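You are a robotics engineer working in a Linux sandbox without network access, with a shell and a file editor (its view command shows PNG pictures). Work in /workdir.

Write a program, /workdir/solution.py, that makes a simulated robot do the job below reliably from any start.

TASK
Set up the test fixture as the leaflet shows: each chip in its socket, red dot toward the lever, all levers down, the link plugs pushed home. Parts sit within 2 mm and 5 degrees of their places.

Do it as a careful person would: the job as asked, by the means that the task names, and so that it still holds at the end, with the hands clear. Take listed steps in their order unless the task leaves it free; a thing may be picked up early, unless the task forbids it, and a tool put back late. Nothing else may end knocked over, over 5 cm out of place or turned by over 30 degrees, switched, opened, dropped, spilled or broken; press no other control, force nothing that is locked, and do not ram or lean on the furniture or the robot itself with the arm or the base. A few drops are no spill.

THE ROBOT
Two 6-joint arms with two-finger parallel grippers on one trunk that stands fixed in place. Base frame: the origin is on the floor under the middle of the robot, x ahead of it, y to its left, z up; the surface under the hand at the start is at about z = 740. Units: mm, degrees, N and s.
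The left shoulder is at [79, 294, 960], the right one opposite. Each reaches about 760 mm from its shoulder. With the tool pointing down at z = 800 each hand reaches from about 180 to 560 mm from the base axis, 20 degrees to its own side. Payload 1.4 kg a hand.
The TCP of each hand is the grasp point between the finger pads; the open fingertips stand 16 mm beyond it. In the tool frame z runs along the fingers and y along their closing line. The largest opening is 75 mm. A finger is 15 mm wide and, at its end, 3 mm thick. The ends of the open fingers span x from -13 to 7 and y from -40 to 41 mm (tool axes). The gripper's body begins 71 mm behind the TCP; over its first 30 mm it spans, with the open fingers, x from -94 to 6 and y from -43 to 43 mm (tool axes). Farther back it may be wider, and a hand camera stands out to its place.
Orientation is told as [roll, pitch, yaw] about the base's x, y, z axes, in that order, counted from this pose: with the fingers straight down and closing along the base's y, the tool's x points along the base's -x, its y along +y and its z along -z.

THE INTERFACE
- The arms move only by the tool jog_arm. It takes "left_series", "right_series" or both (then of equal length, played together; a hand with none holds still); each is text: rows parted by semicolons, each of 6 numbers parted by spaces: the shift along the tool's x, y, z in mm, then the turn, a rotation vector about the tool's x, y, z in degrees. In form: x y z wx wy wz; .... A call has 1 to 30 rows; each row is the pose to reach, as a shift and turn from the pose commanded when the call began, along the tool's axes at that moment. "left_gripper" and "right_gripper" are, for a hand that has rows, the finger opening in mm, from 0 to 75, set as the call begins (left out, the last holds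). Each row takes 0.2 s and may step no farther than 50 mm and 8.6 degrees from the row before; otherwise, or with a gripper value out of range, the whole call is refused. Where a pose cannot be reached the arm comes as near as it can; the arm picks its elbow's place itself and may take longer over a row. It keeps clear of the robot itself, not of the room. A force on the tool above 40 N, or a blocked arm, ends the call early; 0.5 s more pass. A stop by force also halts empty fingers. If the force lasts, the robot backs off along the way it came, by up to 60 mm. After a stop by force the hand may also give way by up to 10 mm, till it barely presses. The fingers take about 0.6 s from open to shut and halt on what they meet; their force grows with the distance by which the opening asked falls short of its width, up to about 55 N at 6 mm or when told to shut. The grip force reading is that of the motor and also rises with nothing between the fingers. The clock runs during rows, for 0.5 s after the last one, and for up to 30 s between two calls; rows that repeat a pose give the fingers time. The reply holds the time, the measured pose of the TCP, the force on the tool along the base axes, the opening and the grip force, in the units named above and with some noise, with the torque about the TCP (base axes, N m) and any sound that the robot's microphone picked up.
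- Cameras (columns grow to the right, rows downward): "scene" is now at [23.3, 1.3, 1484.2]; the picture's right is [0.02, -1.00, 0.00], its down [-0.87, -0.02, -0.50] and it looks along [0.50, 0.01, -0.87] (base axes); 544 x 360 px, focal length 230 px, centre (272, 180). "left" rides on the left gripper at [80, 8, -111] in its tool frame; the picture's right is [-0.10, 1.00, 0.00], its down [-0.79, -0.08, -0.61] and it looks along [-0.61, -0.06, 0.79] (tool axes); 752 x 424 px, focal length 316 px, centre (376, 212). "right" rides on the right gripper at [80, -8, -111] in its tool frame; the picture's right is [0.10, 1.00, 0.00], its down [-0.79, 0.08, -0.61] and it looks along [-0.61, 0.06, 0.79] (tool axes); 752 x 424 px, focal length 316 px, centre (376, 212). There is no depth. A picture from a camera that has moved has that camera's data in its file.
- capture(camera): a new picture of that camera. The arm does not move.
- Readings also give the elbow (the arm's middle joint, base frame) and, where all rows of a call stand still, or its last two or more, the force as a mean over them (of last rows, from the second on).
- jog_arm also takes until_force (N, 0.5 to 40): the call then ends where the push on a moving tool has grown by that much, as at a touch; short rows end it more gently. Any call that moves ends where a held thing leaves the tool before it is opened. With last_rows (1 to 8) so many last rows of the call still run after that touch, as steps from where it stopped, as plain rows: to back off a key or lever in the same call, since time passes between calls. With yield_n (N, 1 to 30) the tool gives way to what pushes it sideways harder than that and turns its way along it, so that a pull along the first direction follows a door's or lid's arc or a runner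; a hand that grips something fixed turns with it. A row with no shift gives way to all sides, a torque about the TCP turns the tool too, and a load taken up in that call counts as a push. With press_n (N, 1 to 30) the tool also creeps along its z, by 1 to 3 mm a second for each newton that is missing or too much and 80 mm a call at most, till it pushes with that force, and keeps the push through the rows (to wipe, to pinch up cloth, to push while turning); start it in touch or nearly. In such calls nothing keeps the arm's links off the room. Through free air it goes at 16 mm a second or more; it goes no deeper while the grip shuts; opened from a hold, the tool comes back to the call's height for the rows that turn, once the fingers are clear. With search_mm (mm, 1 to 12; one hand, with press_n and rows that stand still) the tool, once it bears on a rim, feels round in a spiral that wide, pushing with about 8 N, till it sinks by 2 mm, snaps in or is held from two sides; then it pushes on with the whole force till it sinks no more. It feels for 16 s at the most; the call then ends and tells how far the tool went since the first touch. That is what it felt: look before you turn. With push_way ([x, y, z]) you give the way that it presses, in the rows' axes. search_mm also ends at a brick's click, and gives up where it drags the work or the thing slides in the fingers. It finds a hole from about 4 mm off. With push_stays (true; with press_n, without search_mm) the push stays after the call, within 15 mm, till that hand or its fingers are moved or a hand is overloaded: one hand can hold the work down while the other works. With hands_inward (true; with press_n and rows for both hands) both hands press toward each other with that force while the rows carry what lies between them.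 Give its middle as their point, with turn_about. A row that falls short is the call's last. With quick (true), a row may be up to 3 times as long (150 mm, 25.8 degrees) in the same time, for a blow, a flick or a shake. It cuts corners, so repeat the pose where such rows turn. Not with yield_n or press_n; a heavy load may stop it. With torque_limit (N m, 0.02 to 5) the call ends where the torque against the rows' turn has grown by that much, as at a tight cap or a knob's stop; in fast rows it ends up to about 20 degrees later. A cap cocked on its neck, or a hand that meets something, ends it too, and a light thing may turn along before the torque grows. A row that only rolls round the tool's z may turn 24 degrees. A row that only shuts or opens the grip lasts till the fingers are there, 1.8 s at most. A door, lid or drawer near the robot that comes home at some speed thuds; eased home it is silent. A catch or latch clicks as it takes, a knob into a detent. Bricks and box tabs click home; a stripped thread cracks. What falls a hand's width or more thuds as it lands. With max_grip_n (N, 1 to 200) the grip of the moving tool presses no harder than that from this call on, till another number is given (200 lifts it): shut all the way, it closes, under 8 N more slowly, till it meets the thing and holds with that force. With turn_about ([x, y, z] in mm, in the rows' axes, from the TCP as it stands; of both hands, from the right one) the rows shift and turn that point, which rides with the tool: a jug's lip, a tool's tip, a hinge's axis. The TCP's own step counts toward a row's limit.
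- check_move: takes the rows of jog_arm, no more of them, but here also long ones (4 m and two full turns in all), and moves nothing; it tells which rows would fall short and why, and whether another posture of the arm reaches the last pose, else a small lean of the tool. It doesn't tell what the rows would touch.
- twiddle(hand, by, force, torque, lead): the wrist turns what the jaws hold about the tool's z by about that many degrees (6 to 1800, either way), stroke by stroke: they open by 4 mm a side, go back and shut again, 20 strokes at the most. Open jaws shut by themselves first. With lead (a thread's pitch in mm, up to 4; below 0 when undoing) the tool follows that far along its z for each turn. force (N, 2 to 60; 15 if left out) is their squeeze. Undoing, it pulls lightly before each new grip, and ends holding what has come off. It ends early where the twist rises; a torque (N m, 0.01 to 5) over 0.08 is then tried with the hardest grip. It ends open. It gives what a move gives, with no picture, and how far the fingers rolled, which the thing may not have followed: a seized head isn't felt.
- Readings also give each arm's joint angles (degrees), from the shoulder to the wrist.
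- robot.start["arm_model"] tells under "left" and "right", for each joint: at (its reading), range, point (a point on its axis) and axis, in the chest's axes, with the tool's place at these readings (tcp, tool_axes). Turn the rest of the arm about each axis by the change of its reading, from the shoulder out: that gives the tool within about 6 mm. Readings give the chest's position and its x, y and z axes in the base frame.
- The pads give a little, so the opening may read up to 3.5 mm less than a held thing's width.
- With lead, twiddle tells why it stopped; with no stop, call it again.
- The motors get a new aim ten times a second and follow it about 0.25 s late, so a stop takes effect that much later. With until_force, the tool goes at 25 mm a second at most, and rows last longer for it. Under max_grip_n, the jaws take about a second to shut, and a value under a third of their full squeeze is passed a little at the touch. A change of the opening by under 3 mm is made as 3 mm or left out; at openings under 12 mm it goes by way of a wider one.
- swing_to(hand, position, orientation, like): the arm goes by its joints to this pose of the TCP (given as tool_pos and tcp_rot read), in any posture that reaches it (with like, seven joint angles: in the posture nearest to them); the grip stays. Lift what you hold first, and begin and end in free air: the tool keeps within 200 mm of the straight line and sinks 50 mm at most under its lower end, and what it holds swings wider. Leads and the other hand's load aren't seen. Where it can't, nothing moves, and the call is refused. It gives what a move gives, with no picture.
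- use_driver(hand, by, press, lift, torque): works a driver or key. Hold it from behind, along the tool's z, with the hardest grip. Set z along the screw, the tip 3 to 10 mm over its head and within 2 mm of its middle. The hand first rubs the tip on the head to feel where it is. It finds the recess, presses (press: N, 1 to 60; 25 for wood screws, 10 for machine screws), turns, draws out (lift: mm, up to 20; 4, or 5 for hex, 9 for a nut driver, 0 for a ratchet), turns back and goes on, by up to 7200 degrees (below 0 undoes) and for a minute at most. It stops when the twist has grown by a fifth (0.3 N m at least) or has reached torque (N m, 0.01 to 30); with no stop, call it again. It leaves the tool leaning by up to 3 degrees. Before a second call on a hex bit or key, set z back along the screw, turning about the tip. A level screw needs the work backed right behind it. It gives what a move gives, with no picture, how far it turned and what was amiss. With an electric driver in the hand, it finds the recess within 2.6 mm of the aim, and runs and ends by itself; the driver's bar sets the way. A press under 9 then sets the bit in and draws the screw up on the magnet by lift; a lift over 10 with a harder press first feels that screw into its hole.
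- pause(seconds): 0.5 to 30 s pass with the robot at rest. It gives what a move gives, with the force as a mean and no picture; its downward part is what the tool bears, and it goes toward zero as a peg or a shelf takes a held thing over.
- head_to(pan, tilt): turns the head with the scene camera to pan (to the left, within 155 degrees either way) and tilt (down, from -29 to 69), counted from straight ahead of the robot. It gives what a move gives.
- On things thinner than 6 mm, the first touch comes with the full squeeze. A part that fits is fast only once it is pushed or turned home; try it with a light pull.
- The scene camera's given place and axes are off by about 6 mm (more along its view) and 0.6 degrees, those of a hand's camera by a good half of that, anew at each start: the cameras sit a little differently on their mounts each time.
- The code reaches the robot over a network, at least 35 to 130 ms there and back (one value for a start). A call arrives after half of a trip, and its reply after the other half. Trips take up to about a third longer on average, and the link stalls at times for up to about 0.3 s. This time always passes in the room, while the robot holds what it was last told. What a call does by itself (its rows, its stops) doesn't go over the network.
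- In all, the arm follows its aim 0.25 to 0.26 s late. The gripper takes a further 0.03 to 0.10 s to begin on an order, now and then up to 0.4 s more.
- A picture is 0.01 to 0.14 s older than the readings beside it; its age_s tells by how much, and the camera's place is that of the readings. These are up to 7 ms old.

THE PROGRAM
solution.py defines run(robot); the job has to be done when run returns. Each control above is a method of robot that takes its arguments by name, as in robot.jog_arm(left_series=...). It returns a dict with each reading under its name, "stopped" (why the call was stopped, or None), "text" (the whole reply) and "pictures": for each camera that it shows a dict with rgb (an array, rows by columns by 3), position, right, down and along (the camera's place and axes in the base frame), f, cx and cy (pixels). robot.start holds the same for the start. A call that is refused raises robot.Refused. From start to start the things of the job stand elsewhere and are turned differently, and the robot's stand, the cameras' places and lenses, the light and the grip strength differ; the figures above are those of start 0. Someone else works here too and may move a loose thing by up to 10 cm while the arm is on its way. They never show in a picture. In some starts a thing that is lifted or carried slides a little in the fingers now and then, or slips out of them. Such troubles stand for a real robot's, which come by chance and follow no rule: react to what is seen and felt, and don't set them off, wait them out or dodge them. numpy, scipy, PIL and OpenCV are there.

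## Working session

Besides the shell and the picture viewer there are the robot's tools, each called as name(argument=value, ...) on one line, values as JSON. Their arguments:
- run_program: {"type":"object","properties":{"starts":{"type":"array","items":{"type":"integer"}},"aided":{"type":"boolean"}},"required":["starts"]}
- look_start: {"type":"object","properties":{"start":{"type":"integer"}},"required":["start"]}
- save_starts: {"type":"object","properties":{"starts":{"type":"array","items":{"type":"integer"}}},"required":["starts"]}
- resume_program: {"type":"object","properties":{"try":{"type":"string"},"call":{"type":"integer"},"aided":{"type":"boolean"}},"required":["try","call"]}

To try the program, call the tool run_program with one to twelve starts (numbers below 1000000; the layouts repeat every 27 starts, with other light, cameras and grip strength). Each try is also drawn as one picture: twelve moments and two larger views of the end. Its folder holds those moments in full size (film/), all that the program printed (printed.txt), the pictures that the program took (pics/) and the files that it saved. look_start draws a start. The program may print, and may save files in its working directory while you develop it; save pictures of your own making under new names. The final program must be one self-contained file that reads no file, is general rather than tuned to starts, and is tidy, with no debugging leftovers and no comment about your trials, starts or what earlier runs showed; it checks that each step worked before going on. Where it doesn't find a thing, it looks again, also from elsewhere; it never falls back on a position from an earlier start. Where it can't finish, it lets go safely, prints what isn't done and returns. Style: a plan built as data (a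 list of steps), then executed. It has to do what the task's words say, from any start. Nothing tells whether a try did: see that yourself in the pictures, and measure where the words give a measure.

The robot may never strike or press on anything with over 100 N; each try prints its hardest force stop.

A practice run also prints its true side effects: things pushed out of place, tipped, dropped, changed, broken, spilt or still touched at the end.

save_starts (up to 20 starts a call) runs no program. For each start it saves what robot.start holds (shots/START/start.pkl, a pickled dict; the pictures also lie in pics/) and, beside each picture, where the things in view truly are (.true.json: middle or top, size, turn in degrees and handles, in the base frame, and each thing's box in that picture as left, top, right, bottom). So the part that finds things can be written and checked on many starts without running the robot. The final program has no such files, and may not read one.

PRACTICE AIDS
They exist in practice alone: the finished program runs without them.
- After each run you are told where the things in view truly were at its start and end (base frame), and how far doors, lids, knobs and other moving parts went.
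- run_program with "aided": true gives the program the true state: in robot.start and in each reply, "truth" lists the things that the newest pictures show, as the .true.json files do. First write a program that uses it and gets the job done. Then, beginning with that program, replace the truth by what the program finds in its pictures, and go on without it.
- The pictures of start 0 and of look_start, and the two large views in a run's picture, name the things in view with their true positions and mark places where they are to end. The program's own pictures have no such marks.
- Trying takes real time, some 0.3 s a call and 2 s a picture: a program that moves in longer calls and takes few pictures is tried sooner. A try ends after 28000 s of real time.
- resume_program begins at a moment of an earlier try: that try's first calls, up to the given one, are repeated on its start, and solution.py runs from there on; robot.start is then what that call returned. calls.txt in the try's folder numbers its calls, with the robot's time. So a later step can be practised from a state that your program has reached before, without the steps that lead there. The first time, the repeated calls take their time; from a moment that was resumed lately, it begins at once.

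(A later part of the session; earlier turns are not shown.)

```bash
cd /workdir && cat src/00* src/10* src/20* src/35* src/37*
```

```text
import cv2
import numpy as np
from scipy.optimize import least_squares
from scipy.spatial.transform import Rotation

# ---------------------------------------------------------------- geometry (mm, degrees)

inv = np.linalg.inv
norm = np.linalg.norm
DOWN = np.diag([-1., 1., -1., 1.])      # tool axes with the fingers straight down
TABLE = 740.


def pose(shift=(0, 0, 0), turn=(0, 0, 0)):
    """Rigid transform(s) from a shift and a rotation vector."""
    shift, turn = np.broadcast_arrays(np.asarray(shift, float), np.asarray(turn, float))
    M = np.zeros(shift.shape[:-1] + (4, 4))
    M[..., :3, :3] = Rotation.from_rotvec(np.radians(turn).reshape(-1, 3)).as_matrix().reshape(M.shape[:-2] + (3, 3))
    M[..., :3, 3], M[..., 3, 3] = shift, 1
    return M


def parts(M):
    """Shift and rotation vector of transform(s), as six numbers."""
    turn = Rotation.from_matrix(M[..., :3, :3].reshape(-1, 3, 3)).as_rotvec().reshape(M.shape[:-2] + (3,))
    return np.concatenate([M[..., :3, 3], np.degrees(turn)], -1)


def spin(axis, degrees):
    """Rotation(s) about one coordinate axis."""
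    a = np.radians(degrees)
    M = np.zeros(np.shape(a) + (4, 4))
    i, j = (axis + 1) % 3, (axis + 2) % 3
    M[..., axis, axis] = M[..., 3, 3] = 1
    M[..., i, i] = M[..., j, j] = np.cos(a)
    M[..., j, i] = np.sin(a)
    M[..., i, j] = -np.sin(a)
    return M


def shift(x=0., y=0., z=0.):
    M = np.eye(4)
    M[:3, 3] = x, y, z
    return M


def level(x, y, z, yaw):
    return shift(x, y, z) @ spin(2, yaw)


def heading(M):
    return np.degrees(np.arctan2(M[..., 1, 0], M[..., 0, 0]))


def wrap(degrees):
    return (degrees + 180) % 360 - 180


def carry(M, points):
    return np.asarray(points, float) @ np.swapaxes(M[..., :3, :3], -1, -2) + M[..., None, :3, 3]


def unit(v):
    return v / (norm(v, axis=-1, keepdims=True) + 1e-9)


def between(A, B, count):
    """Poses on the straight way from A (left out) to B."""
    d = parts(inv(A) @ B) * np.arange(1, count + 1)[:, None] / count
    return A @ pose(d[:, :3], d[:, 3:])


# ---------------------------------------------------------------- kinematics of one arm

SIDES = {'left': -1., 'right': 1.}
UPPER, FORE, BEND = 264., np.hypot(60, 245), np.arctan2(60, 245)
LOWEST = np.array([-140, -80, 19, -83, 8, -113.])
HIGHEST = np.array([165, 112, 168, 83, 172, 113.])


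def link_frames(s, q):
    """Frames of the six joints and of the TCP; s is the arm's entry in SIDES."""
    frames = [shift(60, -300 * s, 960) @ spin(2, s * q[..., 0])]
    for place, axis, angle in (((20, 0, 0), 1, q[..., 1]), ((0, 0, 264), 1, q[..., 2]), ((-60, 0, 245), 1, q[..., 3]),
                               ((0, 0, 74), 0, s * (q[..., 4] - 90)), ((0, 0, 0), 2, s * q[..., 5])):
        frames.append(frames[-1] @ shift(*place) @ spin(axis, angle))
    return frames + [frames[-1] @ shift(44, 0, 166.25)]


def forward(s, q):
    return link_frames(s, q)[-1]


def backward(s, G):
    """Joint angles for TCP pose(s); beyond reach the elbow angle falls below its limit."""
    R = G[..., :3, :3]
    wrist = G[..., :3, 3] - 44 * R[..., 0] - 166.25 * R[..., 2] - [60, -300 * s, 960]
    azimuth = np.arctan2(wrist[..., 1], wrist[..., 0])
    A = spin(2, -np.degrees(azimuth))[..., :3, :3] @ R
    pitch = np.arctan2(A[..., 0, 2], A[..., 2, 2]) % (2 * np.pi)
    across = A[..., 0, :] * np.cos(pitch)[..., None] - A[..., 2, :] * np.sin(pitch)[..., None]
    out = np.hypot(wrist[..., 0], wrist[..., 1]) - 20 - 74 * np.sin(pitch)
    up = wrist[..., 2] - 74 * np.cos(pitch)
    bend = np.arccos(np.clip((out ** 2 + up ** 2 - UPPER ** 2 - FORE ** 2) / (2 * UPPER * FORE), -1, 1))
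    lean = np.arctan2(out, up) - np.arctan2(FORE * np.sin(bend), UPPER + FORE * np.cos(bend))
    return np.degrees(np.stack([s * azimuth, lean, bend + BEND, pitch - lean - bend - BEND,
                                np.arccos(np.clip(s * A[..., 1, 2], -1, 1)),
                                s * np.arctan2(-across[..., 1], across[..., 0])], -1))


def gravity_torques(s, q):
    """Torque (N m) of the arm's own weight about each joint."""
    frames = link_frames(s, q)
    axes = [s * frames[0][..., :3, 2], frames[1][..., :3, 1], frames[2][..., :3, 1], frames[3][..., :3, 1],
            s * frames[4][..., :3, 0], s * frames[5][..., :3, 2]]
    links = ((0, (0, 0, 0)), (1.47, (0, 0, 132)), (.98, (-50, 0, 120)), (.47, (0, 0, 50)), (.4, (0, 0, 10)),
             (.7, (0, 0, 70)))
    torques, mass, moment = [], 0, 0
    for frame, axis, (kg, middle) in list(zip(frames, axes, links))[::-1]:
        mass, moment = mass + kg, moment + kg * (frame @ np.r_[middle, 1])[..., :3]
        lever = moment - mass * frame[..., :3, 3]
        torques.append(9.81e-3 * (axis[..., 1] * lever[..., 0] - axis[..., 0] * lever[..., 1]))
    return np.stack(torques[::-1], -1)


def joint_room(q):
    """Degrees left to the nearest joint limit."""
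    return np.minimum(q - LOWEST, HIGHEST - q).min(-1)


# ---------------------------------------------------------------- shapes
# Fixture frame: the middle of the board's top, x from the levers to the jacks, y along the row.

BOARD = 773.6
STATIONS = 125. - 50 * np.arange(6)
SOCKET_X, SOCKET_TOP, JACK_X, WALL_X, WALL_Y = -25.6, 11., 55., 85., 160.
PADS = {0: (1, 0, .2), 2: (1, .6, .3), 3: (.3, .1, 1), 5: (1, .6, 1)}
BASE = (-WALL_X, -WALL_Y, TABLE - BOARD), (WALL_X, WALL_Y, 0)       # a box: its low and its high corner
SOCKETS = [((-60.5, y - 11, 0), (4.2, y + 11, SOCKET_TOP - .3)) for y in STATIONS]
BRIGHTER, DARKER = (1, 1, 1), (-1, -1, -1)


def board_features():
    rows = []
    for k, y in enumerate(STATIONS):
        if k in PADS:
            rows.append(rectangle(JACK_X, y, 0, 11.3, 20.2, PADS[k], 3, 2))
        rows += [circle(JACK_X, y + side * 9.5, .4, 2.3, DARKER) for side in (-1, 1)]
        rows.append(rectangle(-71, y + 4.5, 0, 5.2, 6.8, (1, .4, 1), 3, 1.5))
        rows.append(rectangle(-28.15, y, SOCKET_TOP, 32.7, 11.3, BRIGHTER, 4, 2))
    return np.vstack(rows)


BOARD_FEATURES = board_features()


def fixture_shape(eye, boxes=SOCKETS):
    """boxes: what stands on the board."""
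    faces_eye = eye[1] < -156, eye[0] > 81, eye[1] > 156, eye[0] < -81
    outline = np.vstack([BOARD_FEATURES] + [rectangle(0, 0, -1.6 * shown, 81, 156, (-.5, 0, -1) if k == 1 else (-1, -.5, -1), 5, 12, [k])
                                            for k, shown in enumerate(faces_eye)])
    return outline[~behind(eye, outline[:, :3], boxes)]


# Tool frame; y counts from the finger's pad.
FINGER_EDGE = np.array([(-43.47, 1.9, -26.79), (-28.33, .89, -9.8), (-17.98, .18, 1.57), (-5.29, .12, 15.36), (5.01, .18, 15.59),
                        (5.98, 2.54, 15.39), (5.85, 7.48, -11.72), (6.01, 14.59, -29.02), (5.96, 21.96, -46.45)])
FINGER_SLICES = ((15.6, -5.3, 2.6), (-11.7, -30, 7.5), (-38, -60, 18), (-47, -95, 23), (-63, -95, 23))     # z, rear x, thickness
BODY = box((-94, -44, -125), (7, 44, -62))
CAMERA = box((-12.5, -12.5, -25), (12.5, 12.5, 0))


def finger_outline(opening):
    rows = []
    for side in (1, -1):
        corners = (FINGER_EDGE + [0, opening / 2, 0]) * [1, side, 1]
        corners = corners[::-side]
        rows += [edge(a, b, DARKER, 2.5, .15 * norm(b - a)) for a, b in zip(corners, corners[1:])]
    return np.vstack(rows)


def gripper_parts(opening):
    """Convex parts of the fingers and the gripper's body."""
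    return [np.array([(x, side * (opening / 2 + y), z) for z, rear, thick in pair for x in (rear, 6) for y in (0, thick)])
            for pair in zip(FINGER_SLICES, FINGER_SLICES[1:]) for side in (1, -1)] + [BODY]


# Chip frame: the middle of its top, the red dot toward -x.
CHIP_LENGTH, CHIP_WIDTH, CHIP_HEIGHT, DOT_X = 50.7, 15.4, 8., -18.7
CHIP_LOOKS = {'white': ((1, .5, .5), (0, -.3, -1), (0, -1, -1)),      # colour change at the rim, the lid and the dot
              'purple': ((1, -.3, .3), (.5, 1, -.2), (1, 0, -.7)),
              'grey': ((1, .1, .1), (1, 1, 1), (1, -.5, -.5))}


def chip_shape(colour):
    rim, lid, dot = CHIP_LOOKS[colour]
    a, b = CHIP_LENGTH / 2, CHIP_WIDTH / 2
    top = np.vstack([rectangle(0, 0, 0, a, b, rim, 2.5, 1, (0, 2)), rectangle(0, 0, .35, 6.3, 5.8, lid, 2),
                     circle(DOT_X, 0, 0, 2.9, dot, 12)])

    def shape(eye):
        far, near = -2.8 * (eye[0] > a), -2.8 * (eye[0] < -a)
        return np.vstack([top, edge((a, -b, far), (a, b, far), rim, 1.5), edge((-a, b, near), (-a, 2, near), rim, 1.5),
                          edge((-a, -2, near), (-a, -b, near), rim, 1.5)])
    return shape


# Plug frame: the middle of the face with the pins, which point along -z and stand apart in y.
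PLUG_THICK, PLUG_WIDE, PLUG_TALL, PIN_LENGTH, PIN_Y, ROUNDING = 13., 30., 26., 16., 9.5, 2.5
PLUG_LOOKS = {'red': (1, -.6, -.6), 'yellow': (1, .4, -1), 'blue': (-1, -.6, 1), 'white': (1, .6, .3)}


def plug_shape(colour):
    middle = np.array([0, 0, PLUG_TALL / 2])
    core = np.array([PLUG_THICK, PLUG_WIDE, PLUG_TALL]) / 2 - ROUNDING

    def rim(a, b, radius, side, eye, change, step):
        """The edge in sight of a rod from a to b, on one side of it."""
        outward = side * unit(np.cross(b - a, eye - (a + b) / 2))
        return outward, edge(*(np.array([a, b])[::side] + radius * outward), change, step, .3)

    def shape(eye):
        body, pins = [], []
        for axis in range(3):
            along = np.eye(3)[axis] * core
            for corner in box(-core, core)[box(-core, core)[:, axis] > 0] - along:
                for side in (1, -1):
                    outward, rows = rim(middle + corner - along, middle + corner + along, ROUNDING, side, eye, PLUG_LOOKS[colour], 2)
                    if (outward * corner > -1e-6).all():
                        body.append(rows)
        for y in (-PIN_Y, PIN_Y):
            pins += [rim(np.array([0, y, -1.]), np.array([0, y, -13.]), 1.8, side, eye, (1, .5, .3), 2)[1] for side in (1, -1)]
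        body, pins = np.vstack(body), np.vstack(pins)
        return np.vstack([body[~behind(eye, body[:, :3], [((-2.5, y - 2.5, -PIN_LENGTH), (2.5, y + 2.5, 0)) for y in (-PIN_Y, PIN_Y)])],
                          pins[~behind(eye, pins[:, :3], [(middle - core - ROUNDING, middle + core + ROUNDING)])]])
    return shape


# ---------------------------------------------------------------- the loose parts
# Each kind lists its grasps as tool poses in its own frame, with a cost and a finger opening.

def patch(xs, ys, z=0.):
    return np.array([(x, y, z) for x in xs for y in ys], float)


TIP = np.array([.5, 0, 15.6])       # the middle of the fingertips' ends
PAD = np.array([-1.5, 0, 9.5])      # the middle of what the pads touch of a plug


def pointing(pitch=0., yaw=0., lean=0.):
    """A tool orientation; a pitch below zero points the fingers ahead."""
    return spin(2, yaw) @ spin(0, lean) @ spin(1, pitch) @ DOWN


def slope(X):
    """Degrees by which a frame's z leans from the vertical."""
    return np.degrees(np.arccos(np.clip(X[2, 2], -1, 1)))


class Chip:
    kind, bounds, width = 'chip', ((-25.5, -8, -CHIP_HEIGHT), (25.5, 8, 0)), CHIP_WIDTH
    flat, levels = np.eye(4), (TABLE + CHIP_HEIGHT, TABLE + 19)     # on the table, on the chip rest
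    stock, likely = {'white': 2, 'purple': 2, 'grey': 2}, (-55, 290, TABLE - BOARD)
    hover, squeeze, care, turn_doubt = 9, 10, .7, 3
    grasps = np.array([shift(z=-4.3 - pitch / 22) @ pointing(pitch, yaw) @ shift(*-TIP) for yaw in (0, 180) for pitch in (0, -10, -20, -28, -36)])
    grasp_costs, openings, final = np.tile([.3, 0, .3, .9, 2.2], 2), np.full(10, 27), np.ones(10, bool)

    def __init__(self, colour, X):
        self.colour, self.pose, self.shape = colour, X, chip_shape(colour)
        self.home = None

    @staticmethod
    def colour_at(view, X):
        body, lid, dot = (view.colour(carry(X, points)) for points in (
            patch((-12, -9, 10, 13, 16, 19, 22), (-4, 0, 4)), patch((-3, 0, 3), (-3, 0, 3)), patch((DOT_X - 1, DOT_X + 1), (-1, 1))))
        if body is None or lid is None or dot is None:
            return None
        if body[0] + body[2] > 2.17 * body[1]:
            return 'purple'
        gold = lid[0] / body[0] - lid[2] / body[2]
        return 'white' if (body[0] / dot[0] - .83) / .17 + (gold - .1) / .12 > 0 else 'grey'

    @staticmethod
    def spot(view, colours, height=TABLE + 15):
        """The chips of these colours that a view shows at about that height, found by their red dots."""
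        r, g, b = np.moveaxis(view.soft + 8, 2, 0)
        found = []
        for blob in blobs((r > 1.45 * g) & (r > 1.4 * b) & (r > 90) & (view.open > 0), 3):
            dot = view.on_level(blob, height)
            if not (1.5 < np.ptp(dot, axis=0).max() < 11 and norm(dot[0] - view.camera[:3, 3]) < 420):
                continue
            poses = shift(*dot.mean(0)) @ spin(2, np.arange(0, 360, 3.)) @ shift(-DOT_X)
            scores = [match(view, chip_shape(colour)((0, 0, 1)), poses, 1.2) for colour in CHIP_LOOKS]
            colour, X = list(CHIP_LOOKS)[np.argmax(np.max(scores, 1))], poses[np.max(scores, 0).argmax()]
            for tilt in (1, 1, 12):
                fit = Fit([view], chip_shape(colour), X, (8, 8, 8, tilt, tilt, 4), reaches=(4, 3, 2, 2))
                before, colour, X = colour, Chip.colour_at(view, fit.pose), fit.pose
                if colour is None or colour == before and fit.share > .85:
                    break
            note('chip', colour, fit.share, fit.count, X[:3, 3], heading(X))  #dev
            if colour in colours and fit.share > .7 and fit.count > 55:
                found.append(Chip(colour, X))
        return found


LYING = shift(-PLUG_TALL / 2) @ spin(1, 90)         # a plug on its side, about its body's middle, pins toward -x


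def plug_grasps():
    """Across the plug's width, also somewhat askew, or along it with one finger between the pins.
    Only one is final: with any other the hand could not hold the plug upright over its jack."""
    rows = []
    for pitch in (30, 22, 12, 0, -12, -22, -30, -36, -41, -46):
        for yaw in (0, 14, -14, 28, -28, 90, 102, 78):
            along = yaw > 45
            opening = {0: 41, 14: 45, 28: 48}.get(abs(yaw), 38)
            for flip in (0, 180) if pitch < -20 or not along else ():
                for lean in (0, 12, -12):
                    final = pitch == 30 and yaw == flip == lean == 0
                    G = shift(4 * final) @ pointing(pitch, yaw + flip, lean) @ shift(*-(np.array([3, 0, 14]) if along else PAD))
                    lowest = carry(G, patch((-5.3, 6), (-opening / 2, opening / 2), TIP[2]))[:, 2].min()
                    cost = .04 * abs(abs(yaw) - 90 * along) + 2.5 * along + .1 * abs(lean) + (pitch / 40) ** 2
                    rows.append((inv(LYING) @ shift(z=(4.5 if along else 2) - PLUG_THICK / 2 - lowest) @ G, cost, opening, final))
    return map(np.array, zip(*rows))


class Plug:
    kind, bounds, width = 'plug', ((-6.5, -15, -PIN_LENGTH), (6.5, 15, PLUG_TALL)), PLUG_WIDE
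    flat, levels = LYING, (TABLE + PLUG_THICK / 2,)
    stock, likely = dict.fromkeys(PLUG_LOOKS, 1), (-40, -250, TABLE - BOARD)
    hover, squeeze, care, turn_doubt = 16, 40, 1.2, .5
    grasps, grasp_costs, openings, final = plug_grasps()

    def __init__(self, colour, X):
        self.colour, self.pose, self.shape = colour, X, plug_shape(colour)
        self.home, self.inspected = None, False

    @staticmethod
    def masks(rgb):
        r, g, b = np.moveaxis(rgb + 8, -1, 0)
        return {'red': (r > 1.5 * g) & (r > 1.5 * b), 'yellow': (r > 1.4 * b) & (g > 1.25 * b) & (r > g),
                'blue': (b > 2.1 * r) & (b > 1.35 * g), 'white': (np.minimum(r, b) > .85 * np.maximum(r, b)) & (r > 150) & (g < 1.15 * r)}

    @staticmethod
    def spot(view, colours, height=TABLE + PLUG_THICK / 2):
        """The plugs of these colours that a view shows lying at about that height."""
        places = grid((400, 2), (400, 2)).reshape(401, 401, 2) + view.on_level(view.centre, height)[:2]
        places = np.dstack([places, np.full((401, 401), height + 1.5)])
        pixels = view.pixels(places)
        clear = (nearest(view.open, pixels) > 0) & (norm(places - view.camera[:3, 3], axis=2) < 420)
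        masks, found = Plug.masks(sample(view.soft, pixels)), []
        tries = grid((6, 3), (6, 3), (177, 6))
        for colour in colours:
            mask, shape, fits = (masks[colour] & clear).astype(np.float32), plug_shape(colour), []
            merit = cv2.blur(mask, (11, 11)) - 1.5 * cv2.blur(mask, (35, 35))
            for _ in range(4):
                v, u = np.unravel_index(merit.argmax(), merit.shape)
                if merit[v, u] < .25:
                    break
                cv2.circle(merit, (int(u), int(v)), 14, -1, -1)
                poses = shift(*places[v, u, :2], height) @ pose(tries * [1, 1, 0], tries * [0, 0, 1]) @ LYING
                scores = np.zeros(len(poses))
                for yaw in np.arange(-165, 180, 30):
                    some = abs(tries[:, 2] - yaw) <= 15
                    eye = (inv(level(*places[v, u], yaw) @ LYING) @ view.camera)[:3, 3]
                    scores[some] = match(view, shape(eye), poses[some], 1.5)
                for _ in range(3):
                    X = poses[scores.argmax()]
                    scores[abs(wrap(tries[:, 2] - tries[scores.argmax(), 2])) < 40] = -99
                    fit = Fit([view], shape, X, (6, 6, 3, 3, 3, 6), X @ inv(LYING), reaches=(5, 4, 3, 2))
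                    inner = view.colour(carry(fit.pose, patch((-3, 3), (-9, 0, 9), 13)))
                    if inner is not None and Plug.masks(inner)[colour]:
                        fits.append(fit)
            best = max(fits, key=lambda fit: fit.share * fit.count, default=None)
            if best: note('plug', colour, best.share, best.count, (best.pose @ inv(LYING))[:3, 3], heading(best.pose @ inv(LYING)))  #dev
            if best and best.share > .68 and best.count > 40:
                found.append(Plug(colour, best.pose))
        return found


def lying(thing):
    """The thing's frame that is level while it lies flat."""
    return thing.pose @ inv(thing.flat)

cat: 'src/00*': No such file or directory
```

```bash
cd /workdir && cat src/40* src/50*
```

```text
# ---------------------------------------------------------------- one arm with its camera

FRICTION_BAND = np.array([.2, .65, .2, .2, .2, 0])      # how far each joint trails its command
STIFFNESS = np.array([1.3, 1.2, 1.3, .175, .175, .175])     # N m for each degree that a joint is held back
ERROR_DOUBT = np.r_[12, 12, 12, 2.5, 2.5, 2.5, [3.5] * 6, .2, .3, .8, 1.]
PARKED = np.array([-25., -5, 100, 70, 90, 0])
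JOINT_SETS = np.array([[m >> k & 1 for k in range(5)] + [1] for m in range(32)], bool)


class Trouble(Exception):
    """A step did not work out."""


def camera_of(picture):
    u, _, vt = np.linalg.svd(np.c_[picture['right'], picture['down'], picture['along']])
    camera = shift(*picture['position'])
    camera[:3, :3] = u @ vt
    return camera


class Arm:
    """Moves a soft arm whose readings are off: a model of that error is learnt from the fixture."""

    def __init__(self, robot, side):
        self.robot, self.side, self.s = robot, side, SIDES[side]
        self.read(robot.start)
        self.mount = inv(self.reading) @ camera_of(robot.start['pictures'][side])
        self.sent, self.aim, self.way = self.q.copy(), self.q.copy(), np.zeros(6)
        self.error, self.hub, self.sightings = np.zeros(len(ERROR_DOUBT)), shift(500, 0, BOARD), []
        self.touch_up = np.eye(4)       # what the latest picture adds to the model
        self.lost_track, self.glow = False, .8
        self.load = self.grasp = self.hold = None       # what the hand holds, by which grasp, and its pose in the tool frame

    def read(self, reply):
        self.reading = shift(*reply[self.side + '_tool_pos'])
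        self.reading[:3, :3] = Rotation.from_euler('xyz', reply[self.side + '_tcp_rot'], degrees=True).as_matrix()
        self.reading = self.reading @ DOWN
        q = np.delete(reply[self.side + '_joint angles'], 2)
        places = forward(self.s, q + np.r_[np.zeros((1, 6)), .01 * np.eye(6)])[:, :3, 3]
        J = (places[1:] - places[0]).T / .01
        self.q = q + np.linalg.solve(J.T @ J + np.eye(6), J.T @ (self.reading[:3, 3] - places[0]))
        self.opening = reply[self.side + '_grip_width']
        self.force = np.array(reply[self.side + '_ft_force'])

    # ---- where the hand truly is

    def base(self, error):
        return self.hub @ pose(error[:3], error[3:6]) @ inv(self.hub)

    def bend(self, q, error):
        return error[6:12] + np.r_[0, error[12:], 0] * gravity_torques(self.s, q)

    def model(self, q, error):
        return self.base(error) @ forward(self.s, q + self.bend(q, error))

    def pose_at(self, q):
        return self.touch_up @ self.model(q, self.error)

    @property
    def pose(self):
        return self.pose_at(self.q)

    @property
    def parked(self):
        return abs(self.q - PARKED).max() < 5

    def bearing(self, point):
        """The direction in which a point lies from the shoulder."""
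        return np.degrees(np.arctan2(point[1] + 300 * self.s, point[0] - 60))

    def joints_for(self, G):
        true = q = backward(self.s, inv(self.touch_up @ self.base(self.error)) @ G)
        for _ in range(3):
            q = true - self.bend(q, self.error)
        return np.where(true[..., 2:3] > np.degrees(BEND) + 3, q, LOWEST - 9)

    def reaches(self, G, room):
        return joint_room(self.joints_for(G)) >= room

    def learn(self, G, information):
        """Take in that the TCP is truly at G, as far as the information (tool axes) goes."""
        doubt = inv(information + 1e-6 * np.eye(6)) + np.diag([.8, .8, .8, .15, .15, .15]) ** 2
        near = [k for k, seen in enumerate(self.sightings) if abs(seen[0] - self.q).max() < 3]
        if len(near) > 1:
            del self.sightings[near[0]]
        self.sightings.append((self.q.copy(), inv(G), np.linalg.cholesky(inv(doubt)).T))
        q, there, weight = map(np.array, zip(*self.sightings))

        def misses(scaled):
            miss = np.einsum('nij,nj->ni', weight, parts(there @ self.model(q, scaled * ERROR_DOUBT)))
            return np.r_[(miss / (1 + (miss ** 2).sum(1, keepdims=True) / 40) ** .25).ravel(), scaled]

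        self.error = least_squares(misses, self.error / ERROR_DOUBT, method='lm', xtol=1e-4).x * ERROR_DOUBT

    # ---- pictures

    def view(self, covered=True):
        picture = self.robot.capture(camera=self.side)['pictures'][self.side]
        keep('view', self.side, picture, self.pose, self.mount, self.opening, self.q, self.glow)  #dev
        cover = [carry(self.pose, part) for part in gripper_parts(self.opening)] if covered else ()
        return View(picture, self.pose @ self.mount, cover, self.glow if covered else 0)

    def find_mount(self):
        """Measure where the camera sits from the outline of the open fingers."""
        view, outline, G = self.view(False), finger_outline(self.opening), self.pose
        poses = G @ pose(grid(*[(10, 1.25)] * 3))
        fit = Fit([view], lambda eye: outline, G, (3, 3, 3, .3, .3, .3), view.camera,
                  poses[match(view, outline, poses, 2.5).argmax()], (5, 4, 3, 2), False)
        note('mount', self.side, fit.share, parts(inv(fit.pose) @ G))  #dev
        if fit.share > .55:
            self.mount = inv(fit.pose) @ view.camera
        return fit.share > .55

    # ---- motion

    def swing(self, q):
        """Go through free air to a posture; this also fixes the pose that later rows count from."""
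        G = forward(self.s, q)
        self.read(self.robot.swing_to(hand=self.side, position=G[:3, 3].tolist(), like=np.insert(q, 2, 0).tolist(),
                                      orientation=Rotation.from_matrix((G @ DOWN)[:3, :3]).as_euler('xyz', degrees=True).tolist()))
        self.sent, self.aim, self.touch_up, self.lost_track = q.copy(), q.copy(), np.eye(4), False

    def send(self, aims, grip=None, squeeze=200):
        """Play joint aims. The last rows rock the wrist roll: the robot's own solver skips steps
        that are too small, and this keeps it working till it has converged."""
        aims = np.clip(np.array(aims + aims[-1:] * 2), LOWEST - 1, HIGHEST + 1)
        rows = aims.copy()
        rocked = min(4, len(rows))
        rows[-rocked:, 5] += .35 + .7 * (-1.) ** np.arange(rocked, 0, -1)
        steps, last = [], self.sent
        for row in rows:
            d = np.diff(parts(inv(forward(self.s, last)) @ forward(self.s, np.linspace(last, row, 9))), axis=0)
            count = 1 + int(8 * max(norm(d[:, :3], axis=1).max() / 42, norm(d[:, 3:], axis=1).max() / 7.2))
            steps += list(np.linspace(last, row, count + 1)[1:])
            last = row
        extra = {} if grip is None else {self.side + '_gripper': float(grip), 'max_grip_n': squeeze}
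        while steps:
            rows = parts(inv(forward(self.s, self.sent)) @ forward(self.s, np.array(steps[:30])))
            count = int(np.cumprod(norm(rows[:, 3:], axis=1) < 100).sum())
            count = count if count == len(steps) else max(1, min(count, len(steps) - 4))
            self.jog(rows[:count], **extra)
            self.sent, self.aim, steps, extra = steps[count - 1], aims[-1], steps[count:], {}

    def jog(self, rows, **options):
        series = '; '.join(' '.join(f'{v:.4f}' for v in row) for row in rows)
        reply = self.robot.jog_arm(**{self.side + '_series': series}, **options)
        self.read(reply)
        if reply['stopped']:
            self.sent, self.aim, self.lost_track = self.q.copy(), self.q.copy(), True
            raise Trouble(f'the {self.side} arm was stopped: {reply["stopped"]}')

    def follow(self, postures, **grip):
        """Pass through postures, leading each joint by its friction band."""
        if joint_room(postures[-1]) < -1.5 or joint_room(postures).min() < -4:
            raise Trouble(f'the {self.side} arm cannot reach that far')
        aims, last = [], self.q
        for q in postures:
            self.way = np.where(abs(q - last) > .04, np.sign(q - last), self.way)
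            aims.append(q + self.way * FRICTION_BAND)
            last = q
        self.send(aims, **grip)
        if abs(self.q - last).max() > 10:
            self.lost_track = True
            raise Trouble(f'the {self.side} arm has not followed')

    def glide(self, G, speed=12., **grip):
        """Straight to G at so many mm a row."""
        d = parts(inv(self.pose) @ G)
        self.follow(self.joints_for(between(self.pose, G, 1 + int(max(norm(d[:3]) / speed, norm(d[3:]) / 4)))), **grip)

    def settle(self, X, at=np.eye(4), within=.6, tries=6, weights=(1, 1, 1, .5, .5, .7)):
        """Bring the frame at (in the tool's) to X. Joints move in little jerks, so each try uses
        as few of them as it can."""
        weights = np.array(weights, float)
        for attempt in range(tries + 1):
            here = self.pose @ at
            miss = np.r_[X[:3, 3] - here[:3, 3], parts(X @ inv(here))[3:]] * weights
            if attempt == tries or norm(miss[:3]) < within and norm(miss[3:]) < within:
                note('  settled', attempt, miss / weights)  #dev
                return norm(miss[:3]) < within
            moved = self.pose_at(self.q + .01 * np.eye(6)) @ at
            J = (np.c_[moved[:, :3, 3] - here[:3, 3], parts(moved @ inv(here))[:, 3:]] * weights).T / .01
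            steps = np.array([np.linalg.lstsq(J * used, miss, rcond=None)[0] for used in JOINT_SETS])
            cost = ((steps @ J.T - miss) ** 2 + JOINT_SETS * np.array([.3, .4, .8, .5, .15, 0]) ** 2 + .5 * steps ** 2).sum(1)
            self.shove(steps[cost.argmin()])

    def shove(self, step, rows=2):
        """Turn the joints by a little; those that stay keep the aims at which they came to rest."""
        moving = abs(step) > .03
        aim = np.where(np.sign(step) == self.way, self.aim + step, self.q + step + .8 * np.sign(step) * FRICTION_BAND)
        aim[5] = self.aim[5] + .7 * step[5]
        self.way = np.where(moving, np.sign(step), self.way)
        self.send([np.where(moving, aim - step * max(0, 1 - (k + 2) / rows), self.aim) for k in range(rows)])

    def nudge(self, way, rows=3):
        """Shift the tool by a few mm (base axes)."""
        here, there = self.joints_for(np.array([self.pose, shift(*way) @ self.pose]))
        if abs(there - here).max() > 15:
            raise Trouble(f'the {self.side} arm cannot reach that far')
        self.shove(there - here, rows)

    def lean(self, G, force, point, rows=4, rub=np.zeros((0, 3))):
        """Press with a force (N, base axes) at a point of the tool that is held back at G: each
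        joint is sent beyond its place by as much as its share of the force demands. Then keep
        that up while going through the shifts of rub."""
        q = self.joints_for(pose(np.r_[np.zeros((1, 3)), rub]) @ G)
        if abs(q - self.q).max() > 15:
            raise Trouble(f'the {self.side} arm cannot bear on that place')
        places = carry(self.pose_at(q[0] + np.r_[np.zeros((1, 6)), .01 * np.eye(6)]), [point])[:, 0]
        aims = q + (places[1:] - places[0]) @ force / np.radians(.01) / 1000 / STIFFNESS
        self.send([*np.linspace(self.aim, aims[0], rows + 1)[1:], *(aims[1:] + np.sign(np.diff(q, axis=0)) * FRICTION_BAND)])

    def grip(self, opening, squeeze=200, rows=4):
        self.jog(np.zeros((rows, 6)), **{self.side + '_gripper': float(opening), 'max_grip_n': squeeze})


# ---------------------------------------------------------------- the bench: what stands where

CELL, CORNER, CELLS = 2., np.array([-100., -900.]), (560, 900)
VIEW_SPOTS = np.array([(0, -.2), (0, -.45), (.4, -.35), (-.4, -.35), (.75, -.15), (-.75, -.15)])     # clear of the fingers


def cells_of(points):
    return (points[..., 1::-1] - CORNER[::-1]) / CELL


def hand_points(arm, opening):
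    """Points spread over the hand, and which of them belong to the fingertips."""
    steps = np.linspace(0, 1, 9)[:, None, None, None]
    solids = gripper_parts(opening) + [carry(arm.mount, CAMERA), np.array([(0, 0, -112), carry(arm.mount, [(0, 0, -12)])[0]])]
    points = np.vstack([(c[:, None] + steps * (c - c[:, None])).reshape(-1, 3) for c in solids])
    corners = np.vstack(solids)
    spacing = np.where(points[:, 2:] > -12, 3., 11.)
    points = np.vstack([corners, points[np.unique(np.floor(points / spacing) + spacing / 100, axis=0, return_index=True)[1]]])
    return points, points[:, 2] > -12


class Heights:
    """How high things stand all over the table."""

    def __init__(self, ground):
        self.tight = ground
        self.wide = None

    def add(self, X, low, high):
        corners = carry(X, box(low, high))
        hull = cv2.convexHull(np.rint(cells_of(corners) * 16).astype(np.int32))
        (u, v), (w, h) = np.maximum(hull[:, 0].min(0) // 16 - 1, 0), np.ptp(hull[:, 0], axis=0) // 16 + 4
        window = self.tight[v:v + h, u:u + w]
        if window.size:
            patch = cv2.fillConvexPoly(np.zeros_like(window), hull - np.int32([16 * u, 16 * v]), float(corners[:, 2].max()), 8, 4)
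            np.maximum(window, patch, out=window)

    def under(self, points):
        return nearest(self.tight, cells_of(points))

    def gaps(self, G, hand):
        """Heights of the fingertips' points, and of the hand's other points, over whatever is below them."""
        if self.wide is None:
            self.wide = cv2.dilate(self.tight, cv2.getStructuringElement(cv2.MORPH_ELLIPSE, (7, 7)))
        points, tips = hand
        P, Q = carry(G, points[tips]), carry(G, points[~tips])
        return P[..., 2] - self.under(P), Q[..., 2] - nearest(self.wide, cells_of(Q))

    def clearance(self, G, hand):
        return np.concatenate(self.gaps(G, hand), -1).min(-1)

    def crowding(self, G, hand):
        """A cost for how deep the hand at G is in what stands about."""
        tips, rest = self.gaps(G, hand)
        return 8 * (tips < -1).any(-1) + 60 * np.clip(-1 - tips, 0, 10).mean(-1) + 3 * np.clip(4 - rest.min(-1), 0, None)


class Ground:
    """Where the pictures have shown the bare table."""

    def __init__(self):
        self.places = np.dstack([np.moveaxis(np.indices(CELLS), 0, 2) * CELL + CORNER, np.full(CELLS, TABLE)])
        self.bare = np.zeros(CELLS, bool)

    def survey(self, view):
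        """Which cells this view shows, and which of them are bare."""
        r, g, b = np.moveaxis(np.log(view.soft + 4), 2, 0)
        bluish = (b - r > .12) & (b - r < .62) & (g - r > .3 * (b - r)) & (g - r < .85 * (b - r)) & (b > 3.6)
        if bluish.any():
            bluish &= b - r > .5 * np.median((b - r)[bluish])
        pixels, way = view.pixels(self.places), self.places - view.camera[:3, 3]
        seen = (nearest(view.open, pixels) > 0) & (norm(way, axis=2) < np.minimum(-2.6 * way[..., 2], 1.9 * view.f))
        return seen, seen & nearest(bluish, pixels)

    def take_in(self, view):
        self.bare |= cv2.morphologyEx(self.survey(view)[1].astype(np.uint8), cv2.MORPH_OPEN, np.ones((3, 3))) > 0

    def heights(self):
        return np.where(self.bare, TABLE, TABLE + 24).astype(np.float32)


def spot_fixture(view):
    """The fixture's pose in a picture from afar, or None."""
    r, g, b = np.moveaxis(view.soft + 8, 2, 0)
    green = (g > 1.25 * r) & (g > 1.06 * b) & (g > 35)
    fits = []
    for blob in blobs(cv2.morphologyEx(green.astype(np.uint8), cv2.MORPH_CLOSE, np.ones((5, 5))), 300)[:4]:
        (x, y), (a, b), angle = cv2.minAreaRect(view.on_level(blob, BOARD)[:, :2].astype(np.float32))
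        if not (120 < min(a, b) < 230 and 230 < max(a, b) < 380):
            continue
        yaw = angle + 90 * (a > b)
        guess = level(x, y, BOARD, yaw + 180 * (abs(wrap(yaw - np.degrees(np.arctan2(y, x)))) > 90))
        tries = grid((15, 3), (36, 3), (6, 1.5))
        poses = guess @ pose(tries * [1, 1, 0], tries * [0, 0, 1])
        best = poses[match(view, in_sight(view, fixture_shape, guess)[::2], poses, 1.).argmax()]
        fits.append(Fit([view], fixture_shape, best, (10, 10, 5, .5, .5, 3), reaches=(3, 2, 2), small=False))
        note('fixture', fits[-1].share, fits[-1].pose[:3, 3], heading(fits[-1].pose))  #dev
    best = max(fits, key=lambda fit: fit.share, default=None)
    return level(*best.pose[:2, 3], BOARD, heading(best.pose)) if best and best.share > .45 else None


class Bench:
    def __init__(self, robot):
        self.robot = robot
        self.arms = [Arm(robot, side) for side in SIDES]
        self.fixture = None
        self.ground = Ground()
        self.things, self.levers_down = [], set()
        self.lost_at, self.misses = None, []        # where a thing was last lost; grasps that failed

    def loose(self, Kind, colour):
        return [thing for thing in self.things if (type(thing), thing.colour, thing.home) == (Kind, colour, None)]

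    def lose(self, thing):
        self.things = [other for other in self.things if other is not thing]
        self.lost_at = thing.pose[:3, 3]

    def on_board(self):
        """Boxes (fixture frame) around the sockets, the levers and whatever has been put in."""
        boxes = SOCKETS + [((-84, y + 8, 0), (-55, y + 18, 12)) if k in self.levers_down else ((-61, y + 8, 0), (-51, y + 18, 37))
                           for k, y in enumerate(STATIONS)]
        for thing in self.things:
            if thing.home is not None:
                corners = carry(inv(self.fixture) @ thing.pose, box(*thing.bounds))
                boxes.append((corners.min(0), corners.max(0)))
        return boxes

    def other(self, arm):
        return self.arms[arm is self.arms[0]]

    def heights(self, but=None):
        heights = Heights(self.ground.heights())
        for bounds in [BASE] + self.on_board():
            heights.add(self.fixture, *bounds)
        for thing in self.things:
            if thing is not but and thing.home is None:
                heights.add(thing.pose, *thing.bounds)
        return heights

    def unexplained(self, view):
        """The cells where a view shows neither the table nor anything known."""
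        unhidden = view.open.copy()
        for X, bounds in [(self.fixture, bounds) for bounds in [BASE] + self.on_board()] + [(thing.pose, thing.bounds) for thing in self.things]:
            view.hide(carry(X, box(*np.add(bounds, [[-2.5], [2.5]]))))
        seen, bare = self.ground.survey(view)
        view.open = unhidden
        return cv2.morphologyEx((seen & ~bare).astype(np.uint8), cv2.MORPH_OPEN, np.ones((3, 3))) > 0

    # ---- getting about

    def above(self, arm, G, rise):
        """G lifted, and drawn toward the shoulder as far as the reach demands."""
        inward = unit(np.r_[np.array([60, -300 * arm.s]) - G[:2, 3], 0])
        poses = pose(np.arange(0, 60, 3)[:, None] * inward + [0, 0, rise]) @ G
        room = joint_room(arm.joints_for(poses))
        return poses[(room > 0).argmax() if room.max() > 0 else room.argmax()]

    def travel(self, arm, G, grip=None):
        """Go to G over the top of everything, with the other arm out of the way."""
        if not self.other(arm).parked:
            self.park(self.other(arm))
        self.go(arm, G, grip)

    def go(self, arm, G, grip=None):
        points, tips = hand_points(arm, max(arm.opening, grip or 0))
        if arm.load:
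            points, tips = np.vstack([points, carry(arm.hold, box(*arm.load.bounds))]), np.r_[tips, np.zeros(8, bool)]
        heights, here = self.heights(arm.load), arm.pose

        def gap(poses):
            return heights.clearance(poses, (points, tips))

        for margin in (25, 45, 70, 100, 140):
            ends = [self.above(arm, X, np.clip(margin - gap(X), 0, margin + 30)) for X in (here, G)]
            a, b = arm.joints_for(np.array(ends))
            path = a + (b - a) * np.linspace(0, 1, 25)[:, None]
            if min(joint_room(a), joint_room(b)) > -4 and gap(arm.pose_at(path)).min() > 16:
                break
        else:
            raise Trouble(f'the {arm.side} arm finds no clear way')
        moved = arm.pose_at(path)
        length = max(norm(np.diff(moved[:, :3, 3], axis=0), axis=1).sum() / (26 if arm.load else 40), abs(b - a).max() / 7)
        ease = (1 - np.cos(np.linspace(0, np.pi, 3 + int(1.5 * length))[1:])) / 2
        rise, fall = (arm.joints_for(between(A, B, int(norm(A[:3, 3] - B[:3, 3]) / 14) + 1)) for A, B in ((here, ends[0]), (ends[1], G)))
        if arm.lost_track:
            arm.follow(rise)
            arm.swing(a)
            rise = rise[-1:]
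        if grip is not None and abs(grip - arm.opening) > 2:
            if len(rise) > 1:
                arm.follow(rise)
            arm.follow(np.vstack([a + (b - a) * ease[:, None], fall]), grip=grip)
        else:
            arm.follow(np.vstack([rise, a + (b - a) * ease[:, None], fall]))
        if abs(b - a).max() > 8:
            arm.touch_up = np.eye(4)

    def park(self, arm):
        self.go(arm, arm.pose_at(PARKED))
        arm.swing(PARKED)

    def vantage(self, arm, point, distance, elevation=65., aside=0.):
        """Cost and tool pose for a view of a point from about that distance and elevation, and so
        many degrees to the left of the line from the shoulder."""
        toward = arm.bearing(point)
        wanted = (spin(2, toward - aside) @ spin(1, elevation))[:3, 0]
        tries = grid((45, 7.5), (100, 12.5))
        turns = pointing(tries[:, 0], toward + tries[:, 1])
        poses, costs = [], []
        for spot in VIEW_SPOTS:
            rays = (turns @ arm.mount)[:, :3, :3] @ unit(np.r_[spot, 1])
            for farther in (1, 1.3):
                poses.append(pose(point - farther * distance * rays - (turns @ arm.mount)[:, :3, 3]) @ turns)
                costs.append(np.degrees(np.arccos(np.clip(rays @ wanted, -1, 1))) / 8 + 2 * norm(spot - VIEW_SPOTS[0])
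                             + 5 * (farther - 1) + abs(tries[:, 1]) / 100)
        poses, costs = np.concatenate(poses), np.concatenate(costs)
        costs[~arm.reaches(poses, 4)] = np.inf
        best = np.argsort(costs)[:150]
        costs = np.where(self.heights().clearance(poses[best], hand_points(arm, 75)) > 30, costs[best], np.inf)
        return costs.min(), poses[best[costs.argmin()]]

    def look_at(self, point, distance, elevation=65., aside=0., arms=None):
        """Take a picture of a point with the arm that gets the best view; None if no arm gets near."""
        options = [(*self.vantage(arm, point, distance, elevation, aside), arm) for arm in arms or self.arms if not arm.load]
        cost, G, arm = min(options, key=lambda option: option[0] + 1.5 * option[2].parked)
        if not np.isfinite(cost):
            return None
        self.travel(arm, G, 75)
        return self.look(arm)

    def survey_front(self, arm):
        """Look for bare table in front of the fixture."""
        for y in (-120, 120):
            cost, G = self.vantage(arm, carry(self.fixture, [(-130, y, TABLE - BOARD)])[0], 260)
            if np.isfinite(cost):
                self.travel(arm, G)
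                self.look(arm)

    # ---- finding the fixture

    def scene(self, pan):
        self.robot.head_to(pan=pan, tilt=56)
        picture = self.robot.capture(camera='scene')['pictures']['scene']
        keep('view', 'scene', picture, np.eye(4), camera_of(picture), 0, 0)  #dev
        return View(picture, camera_of(picture))

    def sight(self, arm, view, pressing=False):
        """Correct the arm's pose, and the view's, by the fixture in this view."""
        boxes, G = self.on_board(), view.camera @ inv(arm.mount)

        def shape(eye):
            return fixture_shape(eye, boxes)

        fit = Fit([view], shape, self.fixture, (3, 3, 3, .4, .4, .4), G, small=False)
        outline = in_sight(view, shape, self.fixture)[::3]
        if fit.share < .8 and len(outline) > 60:
            poses = view.camera @ pose(turn=grid((11, .65), (11, .65), (8, 1.6))) @ inv(view.camera) @ self.fixture
            scores = match(view, outline, poses, 3)
            for _ in range(4):
                start = poses[scores.argmax()]
                fit = max(fit, Fit([view], shape, self.fixture, (15, 15, 15, 5, 5, 5), G, start, small=False), key=lambda f: f.share)
                scores[norm(poses[:, :3, 3] - start[:3, 3], axis=1) < 20] = -99
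        note('sight', arm.side, fit.share, fit.count, parts(inv(G) @ self.fixture @ inv(fit.pose) @ G), arm.glow)  #dev
        if fit.share < .72 or fit.count < 90:
            return False
        G, arm.glow = self.fixture @ inv(fit.pose) @ G, fit.glow
        if not pressing:
            arm.learn(G, fit.information)
        arm.touch_up = G @ inv(arm.model(arm.q, arm.error))
        view.camera = arm.pose @ arm.mount
        return True

    def look(self, arm, pressing=False):
        """A picture from the arm, placed by the fixture where it shows."""
        view = arm.view()
        unhidden = view.open.copy()
        if arm.load:
            view.hide(carry(arm.pose @ arm.hold, box(*np.add(arm.load.bounds, [[-2], [2]]))))
        view.arm, view.placed = arm, self.sight(arm, view, pressing)
        if view.placed:
            self.ground.take_in(view)
        view.open = unhidden
        return view

    def get_bearings(self):
        for arm in self.arms:
            if not arm.find_mount():
                arm.swing(PARKED)
                if not arm.find_mount():
                    raise Trouble(f'the {arm.side} camera does not show its fingers')
            arm.swing(PARKED)
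        for pan in (0, 35, -35):
            self.fixture = spot_fixture(self.scene(pan))
            if self.fixture is not None:
                break
        else:
            raise Trouble('the fixture is not in sight')
        for arm in self.arms:
            arm.hub = self.fixture
            for y, distance, elevation, aside in ((50, 290, 62, 0), (90, 230, 62, -40), (0, 230, 38, 20), (110, 210, 55, 60)):
                self.look_at(carry(self.fixture, [(-10, -arm.s * y, 0)])[0], distance, elevation, aside, [arm])
            if not arm.sightings:
                raise Trouble(f'the {arm.side} camera does not find the fixture')
```

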